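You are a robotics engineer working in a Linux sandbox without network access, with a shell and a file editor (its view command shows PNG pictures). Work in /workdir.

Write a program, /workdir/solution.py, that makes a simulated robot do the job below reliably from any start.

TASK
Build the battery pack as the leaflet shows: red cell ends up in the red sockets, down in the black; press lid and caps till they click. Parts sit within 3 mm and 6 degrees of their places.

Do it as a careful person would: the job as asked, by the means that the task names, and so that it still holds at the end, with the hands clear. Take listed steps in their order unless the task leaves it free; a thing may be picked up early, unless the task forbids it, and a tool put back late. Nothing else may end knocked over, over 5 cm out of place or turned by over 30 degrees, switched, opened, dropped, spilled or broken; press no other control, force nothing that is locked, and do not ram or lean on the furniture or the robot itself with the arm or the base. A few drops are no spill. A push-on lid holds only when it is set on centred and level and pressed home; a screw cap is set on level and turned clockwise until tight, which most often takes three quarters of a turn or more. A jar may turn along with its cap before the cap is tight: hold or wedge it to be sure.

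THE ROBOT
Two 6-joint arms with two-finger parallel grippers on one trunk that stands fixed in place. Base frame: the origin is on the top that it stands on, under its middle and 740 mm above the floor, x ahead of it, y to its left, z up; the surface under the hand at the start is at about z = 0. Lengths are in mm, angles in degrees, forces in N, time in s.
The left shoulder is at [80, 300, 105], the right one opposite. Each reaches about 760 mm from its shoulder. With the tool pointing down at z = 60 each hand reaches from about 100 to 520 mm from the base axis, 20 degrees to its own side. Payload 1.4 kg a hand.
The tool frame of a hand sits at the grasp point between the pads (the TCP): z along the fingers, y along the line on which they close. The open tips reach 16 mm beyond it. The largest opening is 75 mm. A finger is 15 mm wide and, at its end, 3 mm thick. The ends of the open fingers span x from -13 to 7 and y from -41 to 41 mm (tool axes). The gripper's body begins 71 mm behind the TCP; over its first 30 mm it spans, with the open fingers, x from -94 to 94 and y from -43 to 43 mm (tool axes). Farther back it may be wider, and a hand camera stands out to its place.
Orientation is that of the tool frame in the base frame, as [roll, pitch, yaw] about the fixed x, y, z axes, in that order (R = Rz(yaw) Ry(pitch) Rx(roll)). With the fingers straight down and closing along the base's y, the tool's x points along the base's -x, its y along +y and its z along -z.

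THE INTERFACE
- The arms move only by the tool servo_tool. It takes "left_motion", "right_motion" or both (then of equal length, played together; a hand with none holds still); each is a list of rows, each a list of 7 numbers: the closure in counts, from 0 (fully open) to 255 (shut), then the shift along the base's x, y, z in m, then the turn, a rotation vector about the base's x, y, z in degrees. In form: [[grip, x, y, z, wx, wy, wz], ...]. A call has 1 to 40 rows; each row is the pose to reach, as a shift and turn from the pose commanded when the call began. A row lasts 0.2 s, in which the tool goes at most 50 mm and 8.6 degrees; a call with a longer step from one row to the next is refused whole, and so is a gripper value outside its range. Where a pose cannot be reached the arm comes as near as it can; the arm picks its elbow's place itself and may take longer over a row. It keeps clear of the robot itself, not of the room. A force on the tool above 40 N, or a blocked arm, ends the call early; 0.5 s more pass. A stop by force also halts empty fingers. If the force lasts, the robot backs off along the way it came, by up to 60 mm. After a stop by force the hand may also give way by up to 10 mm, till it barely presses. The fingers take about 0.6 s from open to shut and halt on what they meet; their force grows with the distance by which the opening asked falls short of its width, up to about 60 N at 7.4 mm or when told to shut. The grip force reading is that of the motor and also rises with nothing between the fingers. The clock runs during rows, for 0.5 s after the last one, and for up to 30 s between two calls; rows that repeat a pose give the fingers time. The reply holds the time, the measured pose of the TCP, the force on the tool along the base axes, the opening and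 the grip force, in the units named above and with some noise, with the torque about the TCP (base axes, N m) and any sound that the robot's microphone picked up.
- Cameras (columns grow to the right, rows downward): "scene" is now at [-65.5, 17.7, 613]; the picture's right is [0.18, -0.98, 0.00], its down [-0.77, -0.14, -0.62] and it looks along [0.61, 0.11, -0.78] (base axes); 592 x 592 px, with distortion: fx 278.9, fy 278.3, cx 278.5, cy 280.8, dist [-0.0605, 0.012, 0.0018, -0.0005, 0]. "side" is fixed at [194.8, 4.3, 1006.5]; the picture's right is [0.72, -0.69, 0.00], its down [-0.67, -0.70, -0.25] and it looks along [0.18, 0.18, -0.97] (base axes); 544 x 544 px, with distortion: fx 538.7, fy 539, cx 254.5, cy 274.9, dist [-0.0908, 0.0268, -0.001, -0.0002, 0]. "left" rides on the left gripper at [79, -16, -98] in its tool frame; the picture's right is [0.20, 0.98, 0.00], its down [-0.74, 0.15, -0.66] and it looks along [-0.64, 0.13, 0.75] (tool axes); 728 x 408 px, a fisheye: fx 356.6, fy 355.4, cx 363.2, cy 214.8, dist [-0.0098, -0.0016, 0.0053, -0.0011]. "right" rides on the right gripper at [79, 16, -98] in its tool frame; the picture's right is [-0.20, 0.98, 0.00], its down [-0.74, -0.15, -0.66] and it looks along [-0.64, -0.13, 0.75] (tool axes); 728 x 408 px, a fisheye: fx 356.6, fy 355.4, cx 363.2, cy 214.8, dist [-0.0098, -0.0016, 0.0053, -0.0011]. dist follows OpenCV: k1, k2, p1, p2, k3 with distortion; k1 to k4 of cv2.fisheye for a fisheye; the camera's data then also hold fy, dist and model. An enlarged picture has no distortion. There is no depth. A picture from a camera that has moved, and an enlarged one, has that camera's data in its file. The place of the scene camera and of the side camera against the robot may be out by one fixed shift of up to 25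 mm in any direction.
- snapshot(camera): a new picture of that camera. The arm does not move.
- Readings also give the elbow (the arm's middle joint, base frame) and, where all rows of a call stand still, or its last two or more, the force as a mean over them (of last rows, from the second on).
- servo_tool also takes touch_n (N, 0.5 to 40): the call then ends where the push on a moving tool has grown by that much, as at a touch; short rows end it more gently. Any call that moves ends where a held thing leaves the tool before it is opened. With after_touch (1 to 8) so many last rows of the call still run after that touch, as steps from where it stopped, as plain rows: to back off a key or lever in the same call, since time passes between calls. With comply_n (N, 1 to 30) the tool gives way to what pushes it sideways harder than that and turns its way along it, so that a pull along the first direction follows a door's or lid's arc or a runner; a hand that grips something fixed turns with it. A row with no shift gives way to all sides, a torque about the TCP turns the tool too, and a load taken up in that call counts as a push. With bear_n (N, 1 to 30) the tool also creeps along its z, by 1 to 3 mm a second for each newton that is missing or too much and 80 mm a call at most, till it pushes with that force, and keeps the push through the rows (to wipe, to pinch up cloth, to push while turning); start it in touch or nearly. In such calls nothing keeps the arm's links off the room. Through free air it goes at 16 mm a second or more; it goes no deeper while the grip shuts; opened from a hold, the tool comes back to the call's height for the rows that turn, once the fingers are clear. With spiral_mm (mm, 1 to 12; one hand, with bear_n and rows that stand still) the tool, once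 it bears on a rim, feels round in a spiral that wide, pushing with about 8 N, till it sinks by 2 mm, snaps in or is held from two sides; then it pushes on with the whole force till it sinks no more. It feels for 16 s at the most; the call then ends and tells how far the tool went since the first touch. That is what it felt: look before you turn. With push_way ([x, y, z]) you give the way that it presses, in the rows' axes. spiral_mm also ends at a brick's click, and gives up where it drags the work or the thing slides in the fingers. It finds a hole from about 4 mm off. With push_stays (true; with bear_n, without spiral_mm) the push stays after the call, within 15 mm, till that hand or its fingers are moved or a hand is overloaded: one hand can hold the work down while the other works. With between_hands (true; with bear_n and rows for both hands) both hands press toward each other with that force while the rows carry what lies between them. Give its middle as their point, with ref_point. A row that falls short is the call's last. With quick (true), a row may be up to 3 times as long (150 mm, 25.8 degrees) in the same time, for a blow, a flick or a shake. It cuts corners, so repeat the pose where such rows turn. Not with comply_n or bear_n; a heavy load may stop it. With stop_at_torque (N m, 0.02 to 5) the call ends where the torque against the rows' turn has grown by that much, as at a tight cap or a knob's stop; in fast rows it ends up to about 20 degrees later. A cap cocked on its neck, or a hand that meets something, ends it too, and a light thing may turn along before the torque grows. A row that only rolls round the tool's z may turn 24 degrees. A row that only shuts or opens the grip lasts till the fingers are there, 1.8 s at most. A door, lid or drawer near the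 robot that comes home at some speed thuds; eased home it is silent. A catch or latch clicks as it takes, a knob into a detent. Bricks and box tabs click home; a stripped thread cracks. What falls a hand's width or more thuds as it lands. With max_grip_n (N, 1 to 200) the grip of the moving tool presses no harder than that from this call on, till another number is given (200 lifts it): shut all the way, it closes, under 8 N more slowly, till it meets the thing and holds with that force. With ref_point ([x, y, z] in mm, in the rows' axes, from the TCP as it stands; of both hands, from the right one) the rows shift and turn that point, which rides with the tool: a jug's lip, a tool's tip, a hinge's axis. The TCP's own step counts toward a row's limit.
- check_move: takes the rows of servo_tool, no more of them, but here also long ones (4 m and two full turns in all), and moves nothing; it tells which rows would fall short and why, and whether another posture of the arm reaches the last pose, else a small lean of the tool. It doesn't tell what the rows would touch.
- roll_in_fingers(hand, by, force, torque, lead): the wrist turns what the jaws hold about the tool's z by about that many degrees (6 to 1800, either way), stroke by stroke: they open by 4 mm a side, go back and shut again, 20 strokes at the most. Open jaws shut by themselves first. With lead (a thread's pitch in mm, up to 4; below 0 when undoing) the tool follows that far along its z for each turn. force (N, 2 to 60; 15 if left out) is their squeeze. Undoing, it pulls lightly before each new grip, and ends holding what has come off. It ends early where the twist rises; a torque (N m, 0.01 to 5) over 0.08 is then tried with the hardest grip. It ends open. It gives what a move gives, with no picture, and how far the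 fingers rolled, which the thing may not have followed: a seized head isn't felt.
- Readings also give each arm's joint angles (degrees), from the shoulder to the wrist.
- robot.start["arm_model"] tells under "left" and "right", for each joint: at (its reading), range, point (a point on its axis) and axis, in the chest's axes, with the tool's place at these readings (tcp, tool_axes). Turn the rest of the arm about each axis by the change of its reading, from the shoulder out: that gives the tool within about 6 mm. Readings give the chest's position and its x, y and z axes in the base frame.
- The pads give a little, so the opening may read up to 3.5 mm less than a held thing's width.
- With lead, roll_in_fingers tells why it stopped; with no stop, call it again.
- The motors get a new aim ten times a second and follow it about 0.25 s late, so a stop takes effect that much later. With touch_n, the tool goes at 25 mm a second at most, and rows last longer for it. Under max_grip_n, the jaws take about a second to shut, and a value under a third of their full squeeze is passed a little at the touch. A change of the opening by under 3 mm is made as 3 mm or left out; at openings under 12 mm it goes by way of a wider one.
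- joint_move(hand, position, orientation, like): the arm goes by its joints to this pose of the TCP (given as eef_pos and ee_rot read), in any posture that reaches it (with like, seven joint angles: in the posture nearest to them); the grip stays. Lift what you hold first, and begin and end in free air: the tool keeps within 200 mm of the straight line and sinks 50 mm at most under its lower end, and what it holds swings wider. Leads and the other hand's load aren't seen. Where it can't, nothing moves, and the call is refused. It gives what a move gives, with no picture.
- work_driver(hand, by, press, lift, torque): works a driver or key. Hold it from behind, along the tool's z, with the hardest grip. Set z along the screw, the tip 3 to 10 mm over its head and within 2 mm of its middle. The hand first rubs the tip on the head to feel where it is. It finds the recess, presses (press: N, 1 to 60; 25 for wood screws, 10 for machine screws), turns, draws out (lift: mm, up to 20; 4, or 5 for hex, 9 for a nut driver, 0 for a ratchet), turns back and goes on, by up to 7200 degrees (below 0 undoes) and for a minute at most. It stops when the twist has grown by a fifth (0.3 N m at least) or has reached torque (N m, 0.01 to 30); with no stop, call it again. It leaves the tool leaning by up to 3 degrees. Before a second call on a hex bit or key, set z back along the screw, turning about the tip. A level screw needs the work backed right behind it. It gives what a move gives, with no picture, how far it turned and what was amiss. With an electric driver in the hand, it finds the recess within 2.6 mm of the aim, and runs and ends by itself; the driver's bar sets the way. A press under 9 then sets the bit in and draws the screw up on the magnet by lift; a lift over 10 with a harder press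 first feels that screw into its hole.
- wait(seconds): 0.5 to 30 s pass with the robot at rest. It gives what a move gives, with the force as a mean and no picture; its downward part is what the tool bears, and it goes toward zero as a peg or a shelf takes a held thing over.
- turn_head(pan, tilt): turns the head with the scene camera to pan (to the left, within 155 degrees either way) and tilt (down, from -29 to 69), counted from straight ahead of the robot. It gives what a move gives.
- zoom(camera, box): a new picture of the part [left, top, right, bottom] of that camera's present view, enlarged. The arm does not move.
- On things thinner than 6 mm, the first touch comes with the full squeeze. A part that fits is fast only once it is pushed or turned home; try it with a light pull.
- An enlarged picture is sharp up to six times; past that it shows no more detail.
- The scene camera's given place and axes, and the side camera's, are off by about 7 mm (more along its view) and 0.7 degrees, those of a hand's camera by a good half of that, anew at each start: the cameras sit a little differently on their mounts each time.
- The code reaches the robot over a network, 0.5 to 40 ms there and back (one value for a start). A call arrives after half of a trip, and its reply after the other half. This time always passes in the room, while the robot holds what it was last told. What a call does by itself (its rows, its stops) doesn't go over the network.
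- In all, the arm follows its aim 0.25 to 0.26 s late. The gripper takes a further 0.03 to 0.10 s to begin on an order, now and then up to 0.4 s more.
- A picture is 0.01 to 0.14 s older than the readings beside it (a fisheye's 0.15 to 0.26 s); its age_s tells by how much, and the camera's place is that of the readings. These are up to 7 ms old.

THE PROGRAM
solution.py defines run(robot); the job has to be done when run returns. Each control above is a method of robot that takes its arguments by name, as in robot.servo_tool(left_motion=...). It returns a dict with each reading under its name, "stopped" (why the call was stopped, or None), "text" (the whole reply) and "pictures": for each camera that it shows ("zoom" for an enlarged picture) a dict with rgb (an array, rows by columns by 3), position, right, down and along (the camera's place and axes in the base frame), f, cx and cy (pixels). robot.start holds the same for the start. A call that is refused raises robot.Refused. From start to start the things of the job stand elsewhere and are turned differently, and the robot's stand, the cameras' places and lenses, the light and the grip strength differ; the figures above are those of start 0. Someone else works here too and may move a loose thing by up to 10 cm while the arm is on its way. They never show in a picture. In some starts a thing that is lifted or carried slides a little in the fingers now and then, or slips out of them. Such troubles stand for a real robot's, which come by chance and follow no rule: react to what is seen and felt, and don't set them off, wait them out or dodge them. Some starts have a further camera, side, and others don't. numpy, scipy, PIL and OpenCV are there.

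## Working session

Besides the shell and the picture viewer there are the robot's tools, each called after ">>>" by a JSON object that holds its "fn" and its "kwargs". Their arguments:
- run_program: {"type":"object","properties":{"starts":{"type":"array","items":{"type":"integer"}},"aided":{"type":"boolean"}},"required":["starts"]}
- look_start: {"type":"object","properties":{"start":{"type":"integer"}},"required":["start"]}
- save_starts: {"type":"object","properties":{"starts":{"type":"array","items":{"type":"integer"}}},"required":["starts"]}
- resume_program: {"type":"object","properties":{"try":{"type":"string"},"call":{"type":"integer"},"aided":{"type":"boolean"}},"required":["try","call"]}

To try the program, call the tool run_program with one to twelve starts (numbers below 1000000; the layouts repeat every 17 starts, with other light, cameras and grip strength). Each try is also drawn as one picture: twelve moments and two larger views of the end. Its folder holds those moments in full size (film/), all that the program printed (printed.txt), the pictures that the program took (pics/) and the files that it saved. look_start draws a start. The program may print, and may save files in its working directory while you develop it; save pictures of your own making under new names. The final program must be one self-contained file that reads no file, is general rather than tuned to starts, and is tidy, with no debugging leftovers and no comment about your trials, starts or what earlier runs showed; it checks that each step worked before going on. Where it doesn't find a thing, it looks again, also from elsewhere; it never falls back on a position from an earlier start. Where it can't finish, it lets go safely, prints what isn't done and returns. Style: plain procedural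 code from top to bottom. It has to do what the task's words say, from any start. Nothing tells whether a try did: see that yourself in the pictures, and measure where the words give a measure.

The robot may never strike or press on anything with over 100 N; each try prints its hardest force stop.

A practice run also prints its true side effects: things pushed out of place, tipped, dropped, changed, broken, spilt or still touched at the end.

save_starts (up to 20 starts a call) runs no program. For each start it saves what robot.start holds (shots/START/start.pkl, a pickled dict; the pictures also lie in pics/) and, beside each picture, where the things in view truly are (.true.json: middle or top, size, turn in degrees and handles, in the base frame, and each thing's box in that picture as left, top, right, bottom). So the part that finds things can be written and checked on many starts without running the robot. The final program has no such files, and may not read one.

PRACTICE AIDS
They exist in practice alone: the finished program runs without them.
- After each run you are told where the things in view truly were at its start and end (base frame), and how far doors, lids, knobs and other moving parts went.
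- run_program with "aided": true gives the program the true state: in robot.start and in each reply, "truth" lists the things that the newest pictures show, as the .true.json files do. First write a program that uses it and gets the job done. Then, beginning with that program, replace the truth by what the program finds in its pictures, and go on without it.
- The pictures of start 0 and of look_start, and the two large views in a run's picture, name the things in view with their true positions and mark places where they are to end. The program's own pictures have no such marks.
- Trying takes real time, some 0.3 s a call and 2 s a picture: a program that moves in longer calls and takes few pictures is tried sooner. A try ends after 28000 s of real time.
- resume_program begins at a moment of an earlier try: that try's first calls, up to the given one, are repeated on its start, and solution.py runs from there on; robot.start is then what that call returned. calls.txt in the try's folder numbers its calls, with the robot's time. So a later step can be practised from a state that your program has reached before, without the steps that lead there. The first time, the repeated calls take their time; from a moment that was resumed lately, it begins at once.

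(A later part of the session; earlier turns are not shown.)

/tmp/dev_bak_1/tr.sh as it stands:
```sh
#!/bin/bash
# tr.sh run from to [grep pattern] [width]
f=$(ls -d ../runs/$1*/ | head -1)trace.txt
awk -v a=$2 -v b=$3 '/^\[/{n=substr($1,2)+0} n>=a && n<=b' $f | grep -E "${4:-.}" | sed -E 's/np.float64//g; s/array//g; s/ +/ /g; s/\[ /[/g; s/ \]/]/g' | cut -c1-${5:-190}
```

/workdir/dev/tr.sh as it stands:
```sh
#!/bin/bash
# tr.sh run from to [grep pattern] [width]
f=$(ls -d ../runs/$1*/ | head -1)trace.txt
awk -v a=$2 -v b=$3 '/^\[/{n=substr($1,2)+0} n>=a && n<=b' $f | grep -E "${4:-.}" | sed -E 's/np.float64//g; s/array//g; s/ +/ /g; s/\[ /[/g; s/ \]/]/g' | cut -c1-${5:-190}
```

```bash
cd /workdir/dev; ./tr.sh 026_start106 568 612 . 200; ls ../runs/026_start106; cat p2_shapes.py | sed -n 1,175p | grep -n -i -A12 'lid\|def holder' | head -90
```

```text
[568] drive left rows 4 off [0.28 -0.21 0.04] [1.7 -0.37 -0.51] F [-0.6 2.7 -1.5] w 39.4 
[568] plan lid rounds 160 moves 1 cost 1.7 [0.0, 1.7]
[568] MOVE left lid left [207.77 256.97 11.29] -> lid at (0, 0) [417.88 222.23 86.85] tilt 11 10 grasp [2.11 0. 20.24]
[568] route left attempts 25 faults 7 ends [9.44 19.37]
[571] drive left rows 51 off [-0.18 0.36 -0.24] [0.48 0.82 0.39] F [-0.3 0.3 1.] w 39.4 
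[572] picture left None [4.81 0.1 0.31]
[572] fingers ('share 0.72 count 265 surprise 1', ([-0.22, 0.07, 0.07, 0.01, -0.02, -0.04]))
[572] sight lid share 0.82 count 194 surprise 4 spread 0.8 [0.25 -0.11 0.76 -0.91 0.21 -0.13]
[572] slots [0.86 0.7 0.69]
[572] again holder 0.2 4 ((0.18), ([-0.91, -1.28, -0.12, 0. , 0. , -0.84]))
[572] sight holder share 0.20 count 42 surprise 4 spread 1.4 [-0.79 -1.37 -0. -0.08 0.04 -0.04]
[572] sight rack share 0.95 count 35 surprise 4 spread 2.0 [-1.75 -0.81 -0.95 -0.05 0.07 0.08]
[572] sight bridge share 0.77 count 31 surprise 2 spread 1.3 [0.14 -0.64 0.93 -0.04 0.03 0.06]
[572] sight bridge 2 share 0.58 count 30 surprise 2 spread 1.0 [0.14 -0.26 0.83 -0.07 0.06 0.01]
[572] sight bridge 3 share 0.52 count 25 surprise 0 spread 1.0 [0.04 -0.09 0.28 -0.07 0.08 -0.05]
[572] again holder 0.2 1 ((0.15), ([-0.22, -0.07, -0.04, 0. , -0. , -1.03]))
[572] sight holder share 0.20 count 41 surprise 1 spread 0.7 [-0.12 -0.22 0.08 -0.03 0. -0.02]
[573] drive left rows 3 off [-0.13 0.1 -0.07] [0.2 -0.91 -0.09] F [-2.1 0. -1.6] w 39.4 
[574] drive left rows 3 off [-0.14 0.11 0.04] [0.86 -0.07 -0.22] F [-2.6 0.2 -1.1] w 39.4 
[575] drive left rows 3 off [-0.14 0.2 0.03] [0.18 -0.47 -0.8] F [2.6 0.7 -0.8] w 39.4 
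[576] drive left rows 3 off [-0.14 0.12 0.04] [0.77 -0.27 -0.08] F [-1.5 0.8 -1.4] w 39.4 
[577] picture left None [4.81 0.1 0.31]
[577] fingers ('share 0.70 count 266 surprise 1', ([-0.24, 0.09, 0.11, -0.01, -0.02, -0.03]))
[577] sight lid share 0.82 count 188 surprise 1 spread 0.6 [-0.02 -0.06 0.24 -0.29 0.01 -0.02]
[577] slots [0.86 0.71 0.72]
[577] again holder 0.11 0 ((0.12), ([-0.34, -0.06, 0.02, -0. , -0.01, -0.84]))
[577] sight holder share 0.11 count 85 surprise 0 spread 0.8 [-0.25 -0.18 0.08 -0.02 0.01 -0.01]
[577] sight bridge share 0.68 count 30 surprise 2 spread 1.0 [-0.42 -0.07 1.02 -0.05 0.03 -0.03]
[577] sight rack share 0.58 count 40 surprise 0 spread 1.4 [-0.06 -0.01 -0.42 0.01 -0.04 0.02]
[577] sight bridge 2 share 0.51 count 30 surprise 0 spread 0.9 [-0.09 -0.14 0.43 -0.05 0.02 0.01]
[577] sight bridge 3 share 0.32 count 22 surprise 0 spread 0.9 [-0.03 -0.13 0.14 0.01 -0. 0.]
[577] again holder 0.12 0 ((0.14), ([0.01, 0.04, -0.03, 0. , -0. , -0.9]))
[577] sight holder share 0.12 count 85 surprise 0 spread 0.6 [0.01 -0.11 0.06 -0.02 -0.01 -0.01]
[578] picture scene [329.92 276.03 440.95 387.06] [4.89 0.08 0.32]
[578] sight holder share 0.75 count 344 surprise 0 spread 1.1 [-0.02 0.07 0.1 0.02 0.02 0.]
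[578] sight lid share 0.91 count 253 surprise 9 spread 1.5 [-0.03 -1.18 -1. 1.1 0.04 0.1]
[578] slots [0.94 0.7 0.69]
[578] sight bridge share 0.78 count 77 surprise 0 spread 3.7 [0.05 0.07 0.03 -0.02 -0.11 -0.07]
[578] sight bridge 2 share 0.70 count 88 surprise 0 spread 3.7 [0.08 -0.06 -0.14 -0.02 0.02 -0.08]
[579] drive left rows 3 off [-0.01 0.13 -0.04] [-0.17 -0.86 -0.19] F [3.2 0.9 0.8] w 39.4 
[580] drive left rows 3 off [-0.02 0.17 0.06] [-0.18 -0.36 -0.26] F [0. 0.2 -1.7] w 39.4 
[581] drive left rows 3 off [-0.02 0.17 0.] [-0.16 -0.71 -0.15] F [0. -0.2 -1.3] w 39.4 
[582] drive left rows 3 off [-0.02 0.17 0.] [-0.15 -0.71 -0.15] F [0. 0. -1.7] w 39.4 
[583] picture left None [4.81 0.1 0.31]
[583] fingers ('share 0.71 count 259 surprise 1', ([-0.23, 0.07, 0.1 , 0.01, -0.02, -0.02]))
[583] sight lid share 0.81 count 187 surprise 0 spread 0.5 [0.03 0.01 0.17 -0.21 0.04 -0.]
[583] slots [0.83 0.7 0.7]
[583] again holder 0.2 0 ((0.03), ([-6.48, 13. , -0.04, 0.03, -0.03, -21.52]))
[583] sight holder share 0.20 count 34 surprise 0 spread 0.7 [-0.01 -0.03 0. -0. -0. -0.01]
[583] sight bridge share 0.42 count 32 surprise 1 spread 0.9 [0.1 -0.25 0.74 -0.05 0. 0.04]
[583] sight bridge 2 share 0.32 count 34 surprise 1 spread 0.8 [-0.1 -0.19 0.42 -0.07 -0.01 0.05]
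[583] sight rack share 0.58 count 35 surprise 1 spread 1.4 [-0.17 -0.03 -0.46 0.08 -0.06 0.05]
[583] sight bridge 3 share 0.20 count 23 surprise 1 spread 0.9 [-0.11 -0.27 0.22 -0.02 -0.01 0.03]
[583] again holder 0.2 0 ((0.04), ([-8.9 , 13.02, -0.04, 0.01, -0.03, -18.6]))
[583] sight holder share 0.20 count 34 surprise 0 spread 0.6 [0.01 0.06 -0.02 0.01 -0. -0.01]
[584] picture scene [329.59 277.84 440.19 388.44] [4.89 0.08 0.32]
[584] sight holder share 0.74 count 351 surprise 0 spread 1.1 [-0.02 0.05 0.06 0.02 0.02 -0.02]
[584] sight lid share 0.92 count 257 surprise 4 spread 1.4 [-0.2 -0.76 -0.5 0.53 -0. 0.08]
[584] slots [0.94 0.67 0.7]
[584] sight bridge share 0.79 count 76 surprise 0 spread 3.7 [0.15 -0.33 -0.48 -0.06 -0.02 -0.06]
[584] sight bridge 2 share 0.76 count 67 surprise 0 spread 3.7 [0.14 -0.24 -0.41 -0.06 0.08 -0.1]
[585] drive left rows 3 off [0.08 -0.12 -0.] [-0.22 -0.7 0.71] F [3.9 0.5 0.6] w 39.4 
[586] drive left rows 3 off [0.08 -0.12 0.05] [-0.24 -0.35 0.6] F [2.9 -0.4 0.1] w 39.4 
[587] drive left rows 3 off [0.08 -0.12 0.05] [-0.24 -0.35 0.6] F [3.5 0.1 0.1] w 39.4 
[588] drive left rows 3 off [-0.02 0.08 -0.18] [0.66 0.05 -0.] F [-3.2 -0.1 -2.3] w 39.4 
[588] before lowering lid [0.22 0.25 0.3 0.18 0.11 0.08]
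 TRUTH lid err [-0.3 -0.4 0.7] true [411.0, 221.0, 102.0] tilt 1
[589] drive left rows 5 off [-0.21 0.21 -0.28] [-0.15 -0.02 0.92] F [0.6 -0.4 1.1] w 39.4 {'touch_n': 22.0} 
[589] lower 1.5 left 2.4 [0.6 -0.4 1.1]
[590] drive left rows 3 off [-0.62 0.23 -0.25] [-0.77 -1.22 2.79] F [3.9 0. 4.9] w 39.4 {'touch_n': 22.0} 
[590] lower -1.5 left 1.2 [3.9 0. 4.9]
[591] drive left rows 1 off [-0.25 0.16 0.02] [0.01 -0.81 0.9] F [-3.3 0.4 0.9] w 39.4 
[592] drive left rows 5 off [-0.25 0.26 0.1] [0.11 -0.01 0.5] F [-1.9 0. 0.3] w 46.2 {'max_grip_n': 30.0} 
[593] drive left rows 6 off [-0. -0.21 0.04] [0.61 -0.12 0.51] F [-2.1 -0.6 0.7] w 46.2 
[594] picture left None [4.81 0.1 0.31]
[594] fingers ('share 0.79 count 301 surprise 1', ([0.19, 0.04, -0.08, -0.05, -0.05, -0.03]))
[594] sight lid share 0.87 count 203 surprise 2 spread 1.6 [-0.35 0.49 1.02 -0.42 0.08 -0.07]
[594] slots [0.91 0.79 0.81]
[594] again holder 0.18 2 ((0.17), ([-0.49, -0.19, -0.29, 0.01, 0.02, -0.82]))
[594] sight holder share 0.18 count 76 surprise 2 spread 0.9 [-0.56 0.01 -0.38 0.02 0.08 -0.02]
[594] sight rack share 0.75 count 108 surprise 3 spread 1.6 [-0.94 -0.05 -0.57 0.22 0.07 0.13]
[594] sight bridge 2 share 0.78 count 48 surprise 1 spread 1.2 [-0.17 -0.2 0.54 0.04 0.02 0.13]
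[594] sight bridge share 0.91 count 43 surprise 0 spread 1.1 [0.1 -0.05 0.61 0.01 0.03 -0.03]
[594] sight bridge 3 share 0.74 count 48 surprise 1 spread 1.1 [-0.34 -0.21 0.57 -0.01 -0.03 -0.05]
[594] sight bridge 4 share 0.67 count 31 surprise 0 spread 1.2 [0.13 0.01 -0.07 0.14 -0.04 0.1]
[594] again holder 0.15 1 ((0.16), ([-0.04, 0.09, -0.05, 0.01, 0. , -0.69]))
[594] sight holder share 0.15 count 77 surprise 1 spread 0.6 [-0.17 0.15 -0.15 0.04 0.02 -0.02]
[594] after release lid True 0.24
 TRUTH lid err [-0.4 0.2 -0.5] true [410.0, 221.0, 93.0] tilt 0
[594] MOVE press lid
[595] drive left rows 8 off [-0.2 -0.01 0.1] [0.71 -0.12 0.61] F [0.6 0. -0.1] w 0.0 {'max_grip_n': 30.0} 
[595] route left attempts 0 faults 0 ends [42.58 53.17]
[596] drive left rows 8 off [-0.48 0.16 -0.5] [-0.06 -0.16 -0.17] F [5.3 0. 3.2] w 0.0 
[597] picture left None [4.81 0.1 0.31]
[597] fingers ('share 0.62 count 145 surprise 92', ([-2.14, 0.65, 0.26, -0.15, 0.09, 0.11]))
[597] sight lid share 0.94 count 172 surprise 1 spread 1.1 [-0.16 -0.33 0.04 0.21 -0.18 0.]
[597] sight holder share 0.65 count 42 surprise 2 spread 0.8 [-0.19 -0.27 0.09 -0.02 0.06 -0.15]
[597] sight rack share 0.85 count 21 surprise 0 spread 1.6 [0.02 -0.13 -0.04 0.06 0.04 -0.02]
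[597] sight bridge 2 share 0.75 count 49 surprise 0 spread 1.1 [-0.09 0.05 0.14 0.03 0.04 0.01]
[597] sight bridge 3 share 0.65 count 49 surprise 0 spread 1.2 [-0. 0.07 -0.08 0.07 0.17 -0.11]
[597] sight bridge 4 share 0.69 count 45 surprise 0 spread 1.3 [-0.41 -0.01 -0.5 -0. -0.12 -0.02]
[598] drive left rows 4 off [-0.13 0.2 -0.17] [0.04 0.12 0.52] F [2.2 0.6 1.5] w 0.0 
[599] picture left None [4.81 0.1 0.31]
[599] fingers ('share 0.64 count 142 surprise 109', ([-2.35, 0.69, 0.54, -0.14, 0.08, 0.12]))
[599] sight lid share 0.99 count 167 surprise 2 spread 0.8 [0.02 -0.3 0.59 -0.02 -0.09 0.01]
[599] sight holder share 0.71 count 34 surprise 1 spread 0.7 [-0.25 -0.28 0.43 -0.03 0.05 -0.07]
[599] sight bridge 2 share 0.73 count 53 surprise 1 spread 1.0 [-0.13 -0.15 0.62 -0. 0.06 0.03]
[599] sight bridge 3 share 0.67 count 48 surprise 0 spread 1.1 [0.25 0.04 -0.24 0.08 0.07 -0.03]
[599] sight bridge share 0.83 count 43 surprise 0 spread 0.9 [-0.04 -0.02 0.48 -0.03 -0.07 0.1]
[599] sight bridge 4 share 0.72 count 41 surprise 1 spread 1.2 [-0.43 -0. -0.32 -0. -0.07 -0.12]
[600] drive left rows 3 off [-0.28 0.2 -0.16] [-0.12 0.11 0.15] F [1.6 0.3 0.8] w 0.0 
[601] picture left None [4.81 0.1 0.31]
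[601] fingers ('share 0.58 count 132 surprise 106', ([-2.39, 0.57, 0.54, -0.02, 0.06, 0.1]))
[601] sight lid share 0.98 count 176 surprise 0 spread 0.7 [-0.12 -0.05 0.14 0.02 -0.05 0.03]
[601] sight holder share 0.73 count 31 surprise 1 spread 0.6 [-0.03 -0.19 -0.13 -0.02 0.01 -0.05]
[601] sight bridge 2 share 0.73 count 56 surprise 0 spread 0.9 [-0.14 -0.08 0.48 -0.03 0.03 0.04]
[601] sight bridge 3 share 0.70 count 49 surprise 2 spread 1.0 [0.47 0.23 -0.88 0.04 -0.01 0.06]
[601] sight bridge share 0.86 count 48 surprise 0 spread 0.8 [-0.06 -0.03 0.22 0.01 -0.05 0.08]
[601] sight bridge 4 share 0.79 count 37 surprise 0 spread 1.1 [-0. -0.01 -0.11 0. -0.07 -0.14]
[601] before touching lid
 TRUTH lid err [-0.5 0.2 -0.5] true [410.0, 221.0, 93.0] tilt 0
[602] drive left rows 3 off [-0.31 0.17 -0.18] [-0.24 -0.33 0.33] F [-1.8 1.1 -1.1] w 0.0 
[603] drive left rows 6 off [-0.31 0.16 -0.18] [-0.12 -0.35 0.7] F [2. -0.1 0.7] w 0.0 {'touch_n': 20.0} 
[604] drive left rows 5 off [-0.33 0.16 -0.15] [0.15 -0.28 0.81] F [-0.1 0.5 0.9] w 0.0 
[605] drive left rows 6 off [-1.94 -2.32 -0.18] [7.57 -5.72 6.86] F [2.9 -0.4 10.7] w 0.0 
[605] pressing 12 [2.9 -0.4 10.7] [-0.54 0.37 -1.47] 0
 TRUTH 
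[606] drive left rows 5 off [-3.1 -3.43 0.06] [12.63 -8.78 10.62] F [-2.2 0.1 14.6] w 0.0 
[606] pressing 20 [-2.2 0.1 14.6] [-1.25 0.54 -2.19] 0
 TRUTH 
[607] drive left rows 5 off [-4.18 -4.83 0.05] [17.23 -12.58 14.23] F [-0.7 0.2 21.3] w 0.0 
[607] pressing 28 [-0.7 0.2 21.3] [-2.38 0.75 -3.59] 0
 TRUTH 
[608] drive left rows 5 off [-5.35 -6.09 0.33] [21.84 -15.26 16.18] F [0.8 -0.5 22.3] w 0.0 
[608] pressing 36 [0.8 -0.5 22.3] [-3.75 1.23 -6.12] 0
 TRUTH 
[609] drive left rows 5 off [-6.66 -7.35 0.47] [28.08 -19.84 17.72] F [-0.9 0.2 25.] w 0.0 
[609] pressing 45 [-0.9 0.2 25.] [-4.06 1.5 -9.54] 0
 TRUTH 
[610] drive left rows 9 off [-0.24 -0.01 -0.13] [0.3 -1.16 -0.7] F [-0.2 0.8 -1.1] w 0.0 snap
[611] drive left rows 6 off [-0.1 -0.21 0.11] [0.45 -0.45 0.35] F [-2.7 0.2 -2.1] w 0.0 
[612] picture left None [4.81 0.1 0.31]
[612] fingers ('share 0.59 count 145 surprise 90', ([-2.08, 0.6 , 0.13, -0.12, 0.06, 0.1]))
[612] sight lid share 0.96 count 171 surprise 6 spread 1.1 [-0.77 -1.29 0.11 0.01 0.01 -0.05]
[612] sight holder share 0.70 count 47 surprise 1 spread 0.8 [-0.01 0.2 -0.04 0.04 0.03 -0.13]
[612] sight rack share 0.88 count 23 surprise 0 spread 1.6 [-0.39 0.14 0.05 0.05 0.04 -0.01]
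[612] sight bridge 2 share 0.68 count 49 surprise 1 spread 1.2 [0.03 0.26 0.33 -0. 0.13 0.]
[612] sight bridge 3 share 0.61 count 48 surprise 1 spread 1.2 [-0.07 0.23 0.08 0.13 0.1 -0.06]
[612] sight bridge share 0.75 count 45 surprise 2 spread 1.1 [0.1 0.33 -0.74 0.01 -0.06 -0.1]
[612] MOVE press lid
[612] route left attempts 0 faults 0 ends [57.32 53.13]
calls.txt
film
film.png
log.pkl
pics
printed.txt
solution.py
trace.txt
2:# ---------------------------------------------------------------- shapes: lists of painted convex solids
3-
4-PAINTS = ("table", "grey", "black", "red", "teal", "yellow", "orange", "green", "silver", "gold", "wood",
5-          "grip", "white", "ink", "any")
6-PAINT = {name: i for i, name in enumerate(PAINTS)}
7-
8-
9:def solid(paint, points, mark=False):
10:    """A convex solid with its faces and with points along its edges. A mark is a print or a hole, for the eye only."""
11-    points = np.asarray(points, float)
12-    hull = ConvexHull(points)
13-    faces = hull.equations
14-    edges = []
15-    for i, corners in enumerate(hull.simplices):
16-        for k, j in enumerate(hull.neighbors[i]):
17-            a, b = points[np.delete(corners, k)]
18-            length = np.linalg.norm(b - a)
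19-            if j > i and faces[i, :3] @ faces[j, :3] < 0.9995 and length > 0.4:
20-                n = max(1, int(length / 1.2))
21-                edges += [np.r_[a + (b - a) * (m + 0.5) / n, (b - a) / length, faces[i, :3], faces[j, :3]]
22-                          for m in range(n)]
--
45:    return solid(paint, apply(frame, np.vstack([at_height(outline, low), at_height(outline, high)])), mark)
46-
47-
48-def mark(paint, outline, z, frame=np.eye(4)):
49-    s = prism(paint, outline, z - 0.01, z + 0.01, frame, True)
50-    s["edges"] = s["edges"][(apply(inv(frame), s["edges"][:, :3])[:, 2] - z) * np.sign(z) > 0]
51-    return s
52-
53-
54-def lathe(paint, profile, x=0.0, y=0.0):
55:    return solid(paint, np.vstack([at_height(circle(x, y, r), z) for r, z in profile]))
56-
57-
58-def box(paint, x, y, z, r=0.0):
59-    return prism(paint, oblong(np.mean(x), np.mean(y), x[1] - x[0], y[1] - y[0], r), *z)
60-
61-
62-def rod(paint, a, b, r):
63-    axis = unit(np.subtract(b, a))
64-    x = unit(np.cross(axis, [0.3, 0.5, 0.8]))
65-    return prism(paint, circle(0, 0, r, 12), 0, np.linalg.norm(np.subtract(b, a)), pose(np.c_[x, np.cross(axis, x), axis], a))
66-
67-
68:def shape(solids):
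69:    points = np.vstack([s["points"] for s in solids])
70-    middle = (points.min(0) + points.max(0)) / 2
71:    return dict(solids=solids, edges=np.vstack([s["edges"] for s in solids]), middle=middle, points=points,
72-                radius=np.linalg.norm(points - middle, axis=1).max())
73-
74-
75-DECK, POST_TOP, PEG_X, SLOT_X, TERMINAL_X, ROW_Y = 25.0, 85.6, 82.0, 108.0, -107.0, 18.0
76-COLUMNS = (-51.0, -17.0, 17.0, 51.0)
77-RACK_HOLES = [(x, y) for x in (-54.0, -18.0, 18.0, 54.0) for y in (-20.0, 20.0)]
78-
79-
80:def holder_shape():
81-    s = [prism("grey", oblong(0, 0, 247.8, 71.8, 3), 3, DECK), mark("black", oblong(SLOT_X, 0, 5, 47.5), DECK + 0.02)]
82-    for x in COLUMNS:
83-        s += [mark("red", circle(x, -ROW_Y, 14.5), DECK + 0.02), mark("black", circle(x, -ROW_Y, 10.75), DECK + 0.05),
84-              mark("black", circle(x, ROW_Y, 14.5), DECK + 0.02)]
85-    for side, paint in ((-1, "red"), (1, "black")):
86-        s += [mark(paint, circle(TERMINAL_X, side * ROW_Y, 12.5), DECK + 0.02),
87-              prism("any", circle(TERMINAL_X, side * ROW_Y, 4, 12), DECK, DECK + 9.6),
88-              prism("grey", oblong(side * PEG_X, 0, 12, 26, 2), DECK, POST_TOP),
89-              prism("grey", circle(side * PEG_X, 0, 4, 12), POST_TOP, 93.9)]
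90-    return shape(s)
91-
92-
--
115:def lid_shape():
116-    s = [prism("orange", oblong(0, 0, 186, 40, 5), 0, 10)]
117-    s += [mark("any", oblong(x, 0, 3.4, 25.6), z) for x in range(-56, 57, 8) for z in (-0.02, 10.02)]
118-    s += [mark("black", circle(x, 0, 4.5), z) for x in (-PEG_X, PEG_X) for z in (-0.02, 10.02)]
119-    return shape(s)
120-
121-
122-def cap_shape(paint):
123-    """Origin in the middle, z toward the closed end."""
124-    return shape([lathe(paint, [(9, -11), (9, 8), (7, 11)]), mark("any", circle(0, 0, 4.5), -11.02)])
125-
126-
127-def leaflet_shape():
--
131:         solid("any", [[x, y, z] for y in (-150, 150) for x, z in ((-10, 0), (-190, 0), (-125, 200))]),
132-         mark("black", oblong(100, 48, 181, 54), 1.06, face), mark("orange", oblong(101, 48, 134, 29), 1.09, face),
133-         mark("any", oblong(101, 48, 100, 46), 1.075, face), mark("any", oblong(-100, 281, 206, 22), 1.03, face)]
134-    for u, v in ((-150, 212), (-52, 212), (48, 212), (147, 212), (-165, 122), (-52, 124), (70, 120), (-100, 46)):
135-        s += [mark("any", oblong(u, v + 4, 94, 56, 20), 1.03, face), mark("ink", oblong(u, v - 2, 52, 18), 1.06, face)]
```

```bash
cd /workdir/dev; ./tr.sh 026_start106 594 2000 'snap|TRUTH lid|MOVE|click' 130 | head -70; grep -n -i 'snap\|click' ../runs/026_start106/calls.txt | head
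```

```text
 TRUTH lid err [-0.4 0.2 -0.5] true [410.0, 221.0, 93.0] tilt 0
[594] MOVE press lid
 TRUTH lid err [-0.5 0.2 -0.5] true [410.0, 221.0, 93.0] tilt 0
[610] drive left rows 9 off [-0.24 -0.01 -0.13] [0.3 -1.16 -0.7] F [-0.2 0.8 -1.1] w 0.0 snap
[612] MOVE press lid
 TRUTH lid err [-1.2 0. -0.4] true [411.0, 221.0, 93.0] tilt 0
[631] MOVE press lid
 TRUTH lid err [-1.1 0. -0.4] true [411.0, 221.0, 93.0] tilt 0
[652] MOVE left lid holder [417.77 222.23 87.61] -> lid at (0, 0) [417.89 222.2 86.83] tilt 10 10 grasp [1.74 0. 17.85]
 TRUTH lid err [-1.1 1. -0.4] true [411.0, 220.0, 93.0] tilt 0
[666] MOVE left lid left [417.63 226.53 107.99] -> lid at (0, 0) [417.9 222.19 86.83] tilt 8 10 grasp [2.39 0. 18.81]
 TRUTH lid err [-1. 0.1 -0.8] true [419.0, 226.0, 93.0] tilt 0
[687] MOVE press lid
 TRUTH lid err [-0.9 -0. -0.5] true [419.0, 226.0, 93.0] tilt 0
[706] MOVE press lid
 TRUTH lid err [-0.9 -0.1 -0.3] true [419.0, 226.0, 93.0] tilt 0
[726] MOVE press lid
 TRUTH lid err [-0.9 -0.1 -0.4] true [419.0, 226.0, 93.0] tilt 0
[747] MOVE left lid holder [425.74 226.57 87.63] -> lid at (0, 0) [425.69 226.65 86.82] tilt 10 10 grasp [1.74 0. 17.85]
 TRUTH lid err [-0.9 -0.1 -0.4] true [419.0, 226.0, 93.0] tilt 0
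[760] MOVE left lid left [424.98 231.16 106.56] -> lid at (0, 0) [425.7 226.72 86.82] tilt 8 10 grasp [3.18 0. 18.66]
 TRUTH lid err [0.1 1.1 -0.8] true [426.0, 230.0, 93.0] tilt 0
[783] MOVE press lid
 TRUTH lid err [0.2 1. -0.5] true [426.0, 230.0, 93.0] tilt 0
[804] MOVE press lid
 TRUTH lid err [0.2 0.9 -0.3] true [426.0, 230.0, 93.0] tilt 0
[825] MOVE press lid
 TRUTH lid err [0.2 1. -0.4] true [426.0, 230.0, 93.0] tilt 0
[847] MOVE left lid holder [433.5 231.28 87.6] -> lid at (0, 0) [433.37 231.32 86.81] tilt 10 10 grasp [1.74 0. 17.85]
 TRUTH lid err [0.2 0.9 -0.4] true [426.0, 230.0, 93.0] tilt 0
[861] MOVE left lid left [433.66 235.81 106.62] -> lid at (0, 0) [433.37 231.36 86.81] tilt 8 10 grasp [2.59 -0. 18.13]
 TRUTH lid err [-0.8 0.2 -0.9] true [435.0, 236.0, 93.0] tilt 0
[883] MOVE press lid
 TRUTH lid err [-0.8 0. -0.6] true [435.0, 236.0, 93.0] tilt 0
[904] MOVE press lid
 TRUTH lid err [-0.8 -0. -0.4] true [435.0, 236.0, 93.0] tilt 0
[923] MOVE press lid
 TRUTH lid err [-0.8 -0. -0.4] true [435.0, 236.0, 93.0] tilt 0
[944] MOVE left lid holder [441.93 236.46 87.62] -> lid at (0, 0) [441.75 236.49 86.8] tilt 10 10 grasp [1.74 0. 17.85]
 TRUTH lid err [-0.8 -0. -0.4] true [435.0, 236.0, 93.0] tilt 0
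[957] MOVE left lid left [442.35 240.71 107.11] -> lid at (0, 0) [441.77 236.55 86.8] tilt 8 10 grasp [1.62 -0. 19.14]
 TRUTH lid err [-0.9 0.2 -1.] true [442.0, 240.0, 93.0] tilt 0
[984] MOVE press lid
 TRUTH lid err [-0.7 -0. -0.4] true [442.0, 240.0, 93.0] tilt 0
[1006] MOVE press lid
 TRUTH lid err [-0.7 -0. -0.5] true [442.0, 240.0, 93.0] tilt 0
[1028] MOVE press lid
 TRUTH lid err [-0.6 -0.1 -0.4] true [442.0, 240.0, 93.0] tilt 0
3:3 10.0 s snapshot
7:7 19.7 s snapshot
22:22 62.5 s snapshot
25:25 73.9 s snapshot
30:30 96.3 s snapshot
32:32 107.1 s snapshot
36:36 129.4 s snapshot
38:38 140.6 s snapshot
43:43 160.0 s snapshot
45:45 162.4 s snapshot
```

```bash
cd /workdir/dev; for r in ../runs/02[56]_start*; do echo -n "$(basename $r): "; grep -E "\] drive" $r/trace.txt | grep -oE "(snap|thud|click|crack|knock|clatter)[a-z ]*$" | sort | uniq -c | tr '\n' ' '; echo; done; cat p4_belief.py
```

```text
025_start69:       3 snap 
025_start70:       3 snap 
025_start71:       3 snap 
025_start72:       3 snap 
025_start74: 
025_start75:       3 snap 
025_start76: 
025_start77:       3 snap 
025_start78:       3 snap 
025_start82:       3 snap 
025_start83:       3 snap 
025_start84:       3 snap 
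026_start102:       3 snap 
026_start104:       3 snap 
026_start106:       1 snap 
026_start107:       3 snap 
026_start108:       3 snap 
026_start109:       3 snap 
026_start110:       3 snap       1 thud 
026_start112:       3 snap 
026_start113:       3 snap 
026_start114:       3 snap 
026_start115:       3 snap 
026_start117:       3 snap 


# ---------------------------------------------------------------- what is believed, and how well
# One Kalman filter holds the errors of both arms, of the cameras and of the things' poses. An arm's errors are
# a twist of its foot, and for each joint an offset, a sag under load and a backlash, and a rest that drifts.

NOW = {}
THINGS, ASIDE = [], []
ERROR = {}
ARMS = {}
BELIEF = dict(cov=np.zeros((0, 0)), rows={})
DRIFT = np.array([0.7, 0.7, 0.7, 0.13, 0.13, 0.13])
ARM_SPREAD = np.r_[3, 3, 3, 0.5, 0.5, 0.5, [2.5] * 6, 0, 0.15, 0.25, 0.6, 0.6, 0, 0.15, 0.03, 0.03, 0.05, 0.08, 0.08, DRIFT]


def variances(*spread):
    return np.diag(np.square(np.hstack(spread), dtype=float))


def enlist(name, cov):
    """Forgets how well the named errors were known, and starts them anew."""
    if name not in BELIEF["rows"]:
        n = len(BELIEF["cov"])
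        BELIEF["rows"][name], BELIEF["cov"] = slice(n, n + len(cov)), np.pad(BELIEF["cov"], (0, len(cov)))
    k, P = BELIEF["rows"][name], BELIEF["cov"]
    P[k], P[:, k] = 0, 0
    P[k, k] = cov


def loosen(thing, cov):
    k = BELIEF["rows"][thing["name"]]
    BELIEF["cov"][k, k] += cov


def begin(start):
    NOW.update(start, clicks=0, setbacks=0)
    ERROR["scene"] = np.zeros(9)
    enlist("scene", variances([10] * 3, 5, 5, 8, [0.6] * 3))
    for hand in HANDS:
        tool = pose_of(hand, start)
        ERROR[hand], ERROR[hand + " camera"] = np.zeros(30), np.zeros(6)
        enlist(hand, variances(ARM_SPREAD))
        enlist(hand + " camera", variances([3.2] * 3, [0.35] * 3))
        ARMS[hand] = dict(read=tool, aim=tool, lash=np.zeros(6), grip=0.0, mount=inv(tool) @ camera_pose(start["pictures"][hand]))


def note_pose(hand, read):
    """Takes a new reading of the tool's pose. The farther the arm went, the less is known of its drift."""
    distance, degrees = gap(ARMS[hand]["read"], read)
    keep = np.exp(-distance / 300 - degrees / 60)
    k, P = np.arange(BELIEF["rows"][hand].stop - 6, BELIEF["rows"][hand].stop), BELIEF["cov"]
    P[k] *= keep
    P[:, k] *= keep
    P[k, k] += (1 - keep ** 2) * DRIFT ** 2
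    ERROR[hand][24:] *= keep
    ARMS[hand]["read"] = read


def lever(F):
    """Turns a small twist about frame F into the same twist about the base frame."""
    R = F[:3, :3]
    return np.block([[R, np.radians(np.cross(F[:3, 3], R.T).T)], [np.zeros((3, 3)), R]])


def joint_axes(hand, q):
    """Twist of each joint about the base frame, and the torque of the arm's weight on it."""
    F = links(hand, q)
    P, wrist = F[:, :3, 3], apply(F[3], -TCP_AT)
    axes = np.array([EZ, F[0, :3, 1], F[0, :3, 1], F[0, :3, 1], F[2, :3, 0], F[3, :3, 2]])
    points = np.array([FOOT[hand], P[0], P[1], P[2], wrist, wrist])
    weights = np.array([(P[0] + P[1]) / 2, (P[1] + P[2]) / 2, P[2], apply(F[3], [-44, 0, -130])])
    carried = np.array([0.012, 0.010, 0.004, 0.009]) * (np.arange(4) >= np.array([0, 0, 1, 3, 3, 3])[:, None])
    moment = carried @ weights - carried.sum(1)[:, None] * points
    return np.vstack([np.radians(np.cross(points, axes)).T, axes.T]), np.sum(np.cross(moment, -EZ) * axes, 1)


def true_links(hand, read=None):
    """Where the links truly are when the tool's pose reads so."""
    e, read = ERROR[hand], ARMS[hand]["read"] if read is None else read
    q = backward(hand, read)[0]
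    F = links(hand, q + e[6:12] + e[12:18] * joint_axes(hand, q)[1] + e[18:24] * ARMS[hand]["lash"])
    F[3] = F[3] @ twist(e[24:])
    return shift(*FOOT[hand]) @ twist(e[:6]) @ shift(*-FOOT[hand]) @ F


def tool_of(hand):
    return true_links(hand)[3]


def reading_for(hand, T):
    """What the tool's pose has to read for the tool to be truly at T."""
    read = T @ inv(tool_of(hand)) @ ARMS[hand]["read"]
    for _ in range(4):
        read = T @ inv(true_links(hand, read)[3]) @ read
    return read


def frame_of(carrier):
    if carrier is None:
        return np.eye(4)
    return tool_of(carrier) if carrier in HANDS else place_of(named(carrier))


def place_of(thing):
    return frame_of(thing["on"]) @ thing["T"]


def named(name):
    return next((thing for thing in THINGS if thing["name"] == name), None)


def eye_of(pic):
    if pic["camera"] in HANDS:
        hand = pic["camera"]
        return tool_of(hand) @ ARMS[hand]["mount"] @ twist(ERROR[hand + " camera"])
    return shift(*ERROR["scene"][:3]) @ camera_pose(pic) @ twist(ERROR["scene"][3:])


def slopes(name):
    """How the pose of a tool or a thing changes, as a twist about the base frame, with all the errors."""
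    H = np.zeros((6, len(BELIEF["cov"])))
    if name in HANDS:
        J, torque = joint_axes(name, backward(name, ARMS[name]["read"])[0])
        H[:, BELIEF["rows"][name]] = np.hstack([lever(shift(*FOOT[name])), J, J * torque, J * ARMS[name]["lash"],
                                                lever(tool_of(name))])
    elif name is not None:
        thing = named(name)
        H = slopes(thing["on"])
        H[:, BELIEF["rows"][name]] = lever(frame_of(thing["on"]) @ shift(*thing["T"][:3, 3]))
    return H


def eye_slopes(pic):
    camera = pic["camera"]
    H = slopes(camera if camera in HANDS else None)
    if camera in HANDS:
        H[:, BELIEF["rows"][camera + " camera"]] = lever(eye_of(pic))
    else:
        H[:, BELIEF["rows"]["scene"]] = np.hstack([np.eye(6, 3), lever(eye_of(pic))])
    return H


def nudged(T, e):
    return pose(twist(e)[:3, :3] @ T[:3, :3], T[:3, 3] + e[:3])


def correct(H, info, pull):
    """Takes in a measurement of H times the errors, given by its information matrix and vector."""
    P = BELIEF["cov"]
    gain = P @ H.T @ np.linalg.inv(np.eye(len(H)) + info @ H @ P @ H.T)
    step = gain @ pull
    P = P - gain @ info @ H @ P
    BELIEF["cov"] = (P + P.T) / 2
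    for name in ERROR:
        ERROR[name] += step[BELIEF["rows"][name]]
    for thing in THINGS:
        e, axis = step[BELIEF["rows"][thing["name"]]], thing["T"][:3, 2] * (thing["kind"] in ROUND)
        thing["T"] = nudged(thing["T"], np.r_[e[:3], e[3:] - axis * (axis @ e[3:])])


def hand_over(thing, carrier):
    """From now on the thing rides on a hand, on another thing or (None) on the bench."""
    T, before = place_of(thing), slopes(thing["name"])
    thing["on"], thing["T"] = carrier, inv(frame_of(carrier)) @ T
    A = np.eye(len(BELIEF["cov"]))
    A[BELIEF["rows"][thing["name"]]] = inv(lever(frame_of(carrier) @ shift(*thing["T"][:3, 3]))) @ (before - slopes(carrier))
    BELIEF["cov"] = A @ BELIEF["cov"] @ A.T


def add_thing(kind, T, cov):
    names = [kind] + ["%s %d" % (kind, n) for n in range(2, 40)]
    name = next(name for name in names if all(t["name"] != name for t in THINGS + ASIDE))
    thing = dict(name=name, kind=kind, T=T, on=None, seat=None, sure=True, clicked=False, sense=0.0, failures=0, missed=0)
    THINGS.append(thing)
    enlist(thing["name"], cov)
    return thing
```

```bash
cd /workdir/dev; cat pA_watch.py
```

```text
# ---------------------------------------------------------------- taking pictures and keeping track of things

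MOVED, SLID = variances(8, 8, 0, 0, 0, 8), variances([2.5] * 3, [4] * 3)
SLIPPED = variances(2.5, 0.4, 2.5, 0.8, 4, 0.8)  # along the pads
BENCH = np.array([4.9, 0.06, 0.24, 0.6, 0.12, 0.14])
WHITES = dict(scene=[], left=[], right=[])
MEMORY = {}
NEAR_VIEW, FAR_VIEW = np.array([0.0, -5, 95, 80, 0, 0]), np.array([0.0, 25, 62, 75, 0, 0])


def bench_colour(pic):
    """The commonest colour where a picture should show the bench top."""
    C, (h, w) = eye_of(pic), pic["rgb"].shape[:2]
    px = np.mgrid[8:w:14, 8:h:14].reshape(2, -1).T
    px = px[in_picture(pic, px)]
    d = rays(pic, px) @ C[:3, :3].T
    depth, paint = cast(whole_scene(), C[:3, 3], d)[:2]
    ground = C[:3, 3] + d * depth[:, None]
    c = tints(cv2.blur(pic["rgb"], (3, 3))[px[:, 1], px[:, 0]])
    weight = (paint == PAINT["table"]) * (np.linalg.norm(ground[:, :2] - [330, 0], axis=1) < 600) * (1 + 9 * BARE[bench_cells(ground)])
    weight = (weight + 0.02) * (np.exp(-0.5 * np.sum(((c - BENCH[:3]) / BENCH[3:]) ** 2, 1)) + 1e-9)
    close = np.exp(-0.5 * np.sum(((c[:, None] - c[::3]) / [0.12, 0.025, 0.035]) ** 2, -1)) * weight[:, None]
    best = close[:, close.sum(0).argmax()]
    return best @ c / best.sum()


def picture(camera, box=None):
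    if box is None:
        pic = call("snapshot", camera=camera)["pictures"][camera]
    else:
        pic = call("zoom", camera=camera, box=[int(v) for v in box])["pictures"]["zoom"]
    pic = dict(pic, camera=camera, step=4 if camera in HANDS else 2 if box is None else 3)
    if camera in HANDS:
        note_pose(camera, camera_pose(pic) @ inv(ARMS[camera]["mount"]))
    if box is None:
        WHITES[camera].append(bench_colour(pic))
        MEMORY[camera] = dict(pic)
    develop(pic, np.median(WHITES[camera], 0))
    trace("picture", camera, box, pic["white"], pic=pic)
    return pic


def forget(thing):
    """Drops a thing from what is believed. What sits on the holder is kept aside till that is found again."""
    trace("forget", thing["name"], place_of(thing)[:3, 3])
    ASIDE.extend(t for t in THINGS if t["on"] == thing["name"] and t["seat"])
    THINGS[:] = [t for t in THINGS if t is not thing and t["on"] != thing["name"]]
    if thing["kind"] == "holder":
        SKINS["holder"] = skin_of("holder")


def check_ends(pic, thing, T):
    """Weighs which end of a cap is the open one, from the side by its outline and from an end by the dark of its bore.
    Turns it if need be."""
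    scene, C, number = whole_scene(), eye_of(pic), number_of(thing)
    eye = apply(inv(T), C[:3, 3])
    if np.linalg.norm(eye) > pic["f"] / 1.2:
        return
    facing, snug, bore = unit(eye)[2], [0.0, 0.0], 0.0

    def on_end(x, y, r):
        return apply(T, at_height(circle(x, y, r), 11 * np.sign(facing)))

    def brightness(x, y, r):
        return sample(pic["colours"], project(pic, apply(inv(C), on_end(x, y, r))))[:, 0]

    for i, R in enumerate((UP, OVER) if abs(facing) < 0.7 else ()):
        scene[number] = (SHAPES[thing["kind"]], T @ R)
        seen = fit(pic, C, scene, [number], T @ R, variances([1.5] * 3, 4, 4, 0), search=False)
        outline = seen and seen["edges"]["outside"] == PAINT["table"]
        if seen is None or outline.sum() < 15:
            return
        snug[i] = np.mean((seen["found"] * np.exp(-(seen["left"] / 0.5) ** 2))[outline])
    if abs(facing) > 0.4 and np.all(cast(scene, C[:3, 3], unit(on_end(0, 0, 5.8) - C[:3, 3]))[2] == number):
        dark = max(np.percentile(brightness(x, y, 5.8), 25) - np.median(brightness(x, y, 2))
                   for x in (-1.2, 0, 1.2) for y in (-1.2, 0, 1.2))
        bore = np.sign(facing) * np.clip(3 * (dark - 0.1), -0.25, 0.45)
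    thing["sense"] = 0.7 * thing["sense"] + snug[0] - snug[1] - bore
    trace("  capsense", thing["name"], round(snug[0] - snug[1] - bore, 2), round(thing["sense"], 2))
    if thing["sense"] < 0:
        thing.update(T=thing["T"] @ OVER, sense=-thing["sense"])


def check_slots(pic, lid):
    """The lid's slots are all alike and may have been matched one off: tries it a slot farther either way."""
    poses, shares = [lid["T"] @ shift(x, 0, 0) for x in (0, -8, 8)], [0.03, 0, 0]
    for i, T in enumerate(poses):
        lid["T"] = T
        seen = examine(pic, lid)
        shares[i] += seen["share"] if seen and abs(seen["twist"][0]) < 2 else 0
    trace("  slots", np.round(shares, 2))
    lid["T"] = poses[np.argmax(shares)]


def examine_widely(pic, thing, seen):
    """Fits a thing once more as if it had been moved, and gives the better fit. The belief stays loose only if that is the new one."""
    before = BELIEF["cov"].copy()
    loosen(thing, MOVED if thing["on"] is None else SLIPPED if thing["on"] in HANDS else SLID)
    again = examine(pic, thing)
    trace("  again", thing["name"], round(seen["share"], 2), round(seen["surprise"]), again and (round(again["share"], 2), again["twist"]))
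    if again and again["share"] > max(0.5, seen["share"] + (0.15 if seen["surprise"] <= 20 else -0.05)):
        return again
    BELIEF["cov"] = before
    return seen


def sight(pic, thing):
    """Corrects the belief by a thing in a picture. True if it is there, False if it isn't, None if the picture can't tell."""
    seen = examine(pic, thing)
    if seen is None or seen["count"] < 15:
        return None
    spread, loose = seen["spread"], thing["on"] is None
    movable = thing["on"] == pic["camera"] if thing["on"] in HANDS else thing["failures"] or not (thing["seat"] and thing["sure"])
    if movable and (seen["share"] < 0.55 or seen["surprise"] > 20):
        seen = examine_widely(pic, thing, seen)
    trace("  sight", thing["name"], "share %.2f count %d surprise %.0f spread %.1f" % (seen["share"], seen["count"], seen["surprise"], spread), seen["twist"])
    if seen["share"] < (0.3 if seen["count"] > 200 and seen["surprise"] < 10 else 0.4):
        thing["missed"] += loose and seen["share"] < 0.15 and seen["count"] > 60
        return False if thing["missed"] > 3 or (spread < 8 and absent(pic, thing)) else None
    if seen["surprise"] > 20 and not movable:
        thing["sure"] &= not (thing["seat"] and seen["share"] > 0.7 and seen["count"] > 60)
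        return None
    if seen["surprise"] > 60 and loose and thing["kind"] not in FIXTURES:  # it doesn't rest the way it was thought to
        return False
    absorb(seen)
    thing.update(missed=0, sure=thing["sure"] or bool(seen["share"] > 0.7 and seen["count"] > 25 and not thing["seat"]))
    if thing["kind"] in CAPS and loose:
        check_ends(pic, thing, seen["T"])
    if thing["kind"] == "lid" and not thing["seat"]:
        check_slots(pic, thing)
    return True


def review(pic, wanted=(), most=6):
    """Fits the wanted things and the largest others that a picture shows. What is plainly gone from the bench is forgotten,
    and what seems gone from its seat is put in doubt."""
    view, ranked = inv(eye_of(pic)), []
    for thing in THINGS:
        P = apply(view @ place_of(thing), SKINS[thing["kind"]]["points"][:40])
        shown = (P[:, 2] > 0) & in_picture(pic, project(pic, P))
        size = np.mean(shown * SHAPES[thing["kind"]]["radius"] * pic["f"] / np.linalg.norm(P, axis=1))
        if thing["name"] in wanted or (size > 14 and shown.mean() > 0.25 and thing["kind"] != "leaflet"
                                       and not (thing["seat"] and thing["kind"] == "cell")):
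            ranked.append((size, thing))
    verdicts = {}
    for _, thing in sorted(ranked, key=lambda entry: -entry[0]):
        if thing["name"] in wanted or not thing["sure"] or sum(v is not None for v in verdicts.values()) < most:
            verdicts[thing["name"]] = sight(pic, thing)
    for name, verdict in list(verdicts.items())[:-1]:
        if verdict is False or (verdict is None and name in wanted):
            verdicts[name] = sight(pic, named(name))
    for thing in [named(name) for name, verdict in verdicts.items() if verdict is False]:
        thing["sure"] = thing["on"] in HANDS
        if thing["on"] is None:
            forget(thing)
    return verdicts


def absent(pic, thing):
    """Whether the picture shows, where the thing's colours should be, those of what is behind it."""
    scene, C, number = whole_scene(), eye_of(pic), number_of(thing)
    P = apply(place_of(thing), SKINS[thing["kind"]]["points"])
    px, d = project(pic, apply(inv(C), P)), unit(P - C[:3, 3])
    _, paint, body, _ = cast(scene, C[:3, 3], d)
    k = (body == number) & (paint != PAINT["any"]) & in_picture(pic, px)
    if k.mean() < 0.3:
        return False
    colours, behind = sample(pic["colours"], px[k]), cast(scene[:number] + scene[number + 1:], C[:3, 3], d[k])[1]
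    own, other = (np.mean(likeness(colours, paints) > 0.1) for paints in (paint[k], behind))
    trace("  absent?", thing["name"], round(own, 2), round(other, 2))
    return own < 0.4 and other > own + 0.2


def look(hand, *names):
    """Takes a picture with a hand's camera. Tells what it shows of the named things."""
    pic = picture(hand)
    fingers = examine(pic, hand)
    trace("  fingers", fingers and ("share %.2f count %d surprise %.0f" % (fingers["share"], fingers["count"], fingers["surprise"]), fingers["twist"]))
    if fingers and fingers["share"] > 0.4 and jaws_of(hand) > 3 and not held_by(hand):
        absorb(fingers)
    verdicts = review(pic, names)
    find_in(pic, list(KIT)[1:])
    find_in(pic, list(KIT)[1:], 0.45, 0.5)
    trace("looked", view=pic)
    return verdicts


def look_from_head(point, radius, *names):
    """Takes an enlarged picture of what is round a point with the head's camera."""
    for turned in (False, True):
        wide = MEMORY.get("scene") or picture("scene")
        P = apply(inv(eye_of(wide)), point)
        px, half = project(wide, P), np.clip(1.15 * radius * wide["f"] / np.linalg.norm(P), 50, 130)
        if turned or (P[2] > 0 and in_picture(wide, px, half)):
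            break
        way = point - eye_of(wide)[:3, 3]
        turn_head(np.degrees(np.arctan2(point[1], point[0] + 100)), np.clip(90 - angle(way, -EZ), 30, 68))
    px = np.clip(px, half, np.array(wide["rgb"].shape[1::-1]) - half)
    pic = picture("scene", np.r_[px - half, px + half])
    verdicts = review(pic, names, 4)
    trace("looked", view=pic)
    return verdicts


def inspect(thing):
    """Takes a hand's camera to where it has a free view of a thing. Tells what that shows of it, or else the head's camera."""
    name, verdict = thing["name"], None
    hand, posture = plan_look(thing) or (None, None)
    if hand and travel(hand, posture):
        verdict = look(hand, name)[name]
    if verdict is None and named(name) is thing:
        verdict = look_from_head(place_of(thing)[:3, 3], 60, name)[name]
    trace("inspected", name, hand, verdict, state=True)
    return verdict


def make_sure(thing):
    """Settles a doubt about a thing: it is kept if it is seen, or if it is seated and nothing speaks against it."""
    verdict = inspect(thing)
    thing["sure"] = bool(verdict or (verdict is None and thing["seat"]))
    if not thing["sure"]:
        GHOSTS.append((thing["kind"], place_of(thing)[:3, 3]))
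        forget(thing)
    elif verdict and thing["seat"] and thing["kind"] != "cell" and misfit(thing, seat_of(thing)) > 1.2:
        thing.update(seat=None, clicked=False)
        hand_over(thing, None)


def check_step(step):
    """Looks over the things of a step that is done. Those that the head's camera can't make out are put in doubt."""
    things = [thing for thing in THINGS if any(thing["seat"] == seat["name"] for seat in step)]
    for hand in HANDS:
        park(hand)
    verdicts = look_from_head(place_of(named("holder"))[:3, 3] + 40 * EZ, 130, "holder", *[thing["name"] for thing in things])
    for thing in things:
        thing["sure"] = bool(verdicts[thing["name"]])
    trace("checked", verdicts)


def turn_head(pan, tilt):
    if np.abs(np.subtract(NOW["head pan, tilt"], (pan, tilt))).max() > 2:
        call("turn_head", pan=float(np.clip(pan, -150, 150)), tilt=float(tilt))
        MEMORY.pop("scene", None)


def zoom_boxes(pic, votes):
    """Parts of a wide picture that together show all on the bench that may be a lacking thing."""
    paints = [PAINT[MAIN_PAINT[kind]] for kind in list(KIT)[1:] if lacking(kind) > 0]
    odd = (votes["votes"][..., paints].max(-1, initial=0) > 0.3).ravel()
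    ground = on_level(pic, eye_of(pic), votes["px"], 10)
    odd &= within_work(ground) & (bench_room(ground) > 0)
    px, distance = votes["px"][odd], np.linalg.norm(ground[odd] - eye_of(pic)[:3, 3], axis=1)
    boxes, size = [], np.array(pic["rgb"].shape[1::-1])
    while len(px) > 1 and len(boxes) < 14:
        half = np.clip(150 * pic["f"] / distance, 50, 75)
        near = np.abs(px[::3, None] - px).max(-1) < 0.65 * half[::3, None]
        best = near.sum(1).argmax()
        if near[best].sum() < 2:
            break
        h = half[::3][best]
        middle = np.clip((px[near[best]].min(0) + px[near[best]].max(0)) / 2, h, size - h)
        boxes.append(np.r_[middle - h, middle + h])
        px, distance = px[~near[best]], distance[~near[best]]
    return boxes


def scan():
    """Looks over what the head now faces: first the whole, then enlarged parts."""
    wide = picture("scene")
    review(wide, most=30)
    find_in(wide, ["leaflet"], 0.25)
    note_bare(votes_of(wide))
    find_in(wide, ["holder", "rack", "lid", "stand"])
    near = []
    for box in zoom_boxes(wide, votes_of(wide)):
        if any(lacking(kind) for kind in list(KIT)[1:]):
            near.append(picture("scene", box))
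            review(near[-1], most=30)
            find_in(near[-1], list(KIT)[1:])
    for pic in near:
        find_in(pic, list(KIT)[1:], 0.25, 0.5)
        trace("looked", view=pic)
    trace("looked", view=wide)


def peek(hand, posture, swings):
    """Looks with a hand's camera from high over the bench, at the first of the swings at which there is room."""
    for swing in swings:
        q = posture + [swing, 0, 0, 0, 0, 0]
        if clearance(hand, q[None], loaded_balls(hand, 75), obstacles(hand))[0][0] > 45 and travel(hand, q):
            return look(hand)


def get_bearings():
    """Each hand looks at the work from two sides, which shows where that hand truly is."""
    for hand in HANDS:
        way = np.mean([thing["T"][:3, 3] for thing in THINGS if thing["on"] is None], 0) - FOOT[hand]
        for posture, aside in ((NEAR_VIEW, -12), (FAR_VIEW + [0, 0, 0, 0, 12, 30], 12)):
            peek(hand, posture, np.degrees(np.arctan2(way[1], way[0])) + aside + np.array([0, 15, -15, 30, -30, 45, -45]))


def all_found():
    return not any(lacking(kind) for kind in KIT)


def scan_round():
    """Looks for all that is lacking with the head, also to both sides."""
    for hand in HANDS:
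        park(hand)
    pan, tilt = ROBOT["head"]
    for turned in (0, 45, -45):
        if not turned or not all_found():
            turn_head(pan + turned, tilt)
            scan()
    trace("survey", {kind: lacking(kind) for kind in KIT if lacking(kind)}, state=True)


def peek_round():
    """Looks for all that is lacking with the hands, all round each arm's foot."""
    for posture in (NEAR_VIEW, FAR_VIEW):
        for hand in sorted(HANDS, key=lambda hand: np.linalg.norm(np.mean([t["T"][:3, 3] for t in THINGS], 0) - FOOT[hand])):
            for swing in (75, 40, 5, -30, -65):
                if not all_found():
                    peek(hand, posture, -SIGN[hand] * swing + np.array([0, 10, -10]))
    trace("peeked", {kind: lacking(kind) for kind in KIT if lacking(kind)}, state=True)
```

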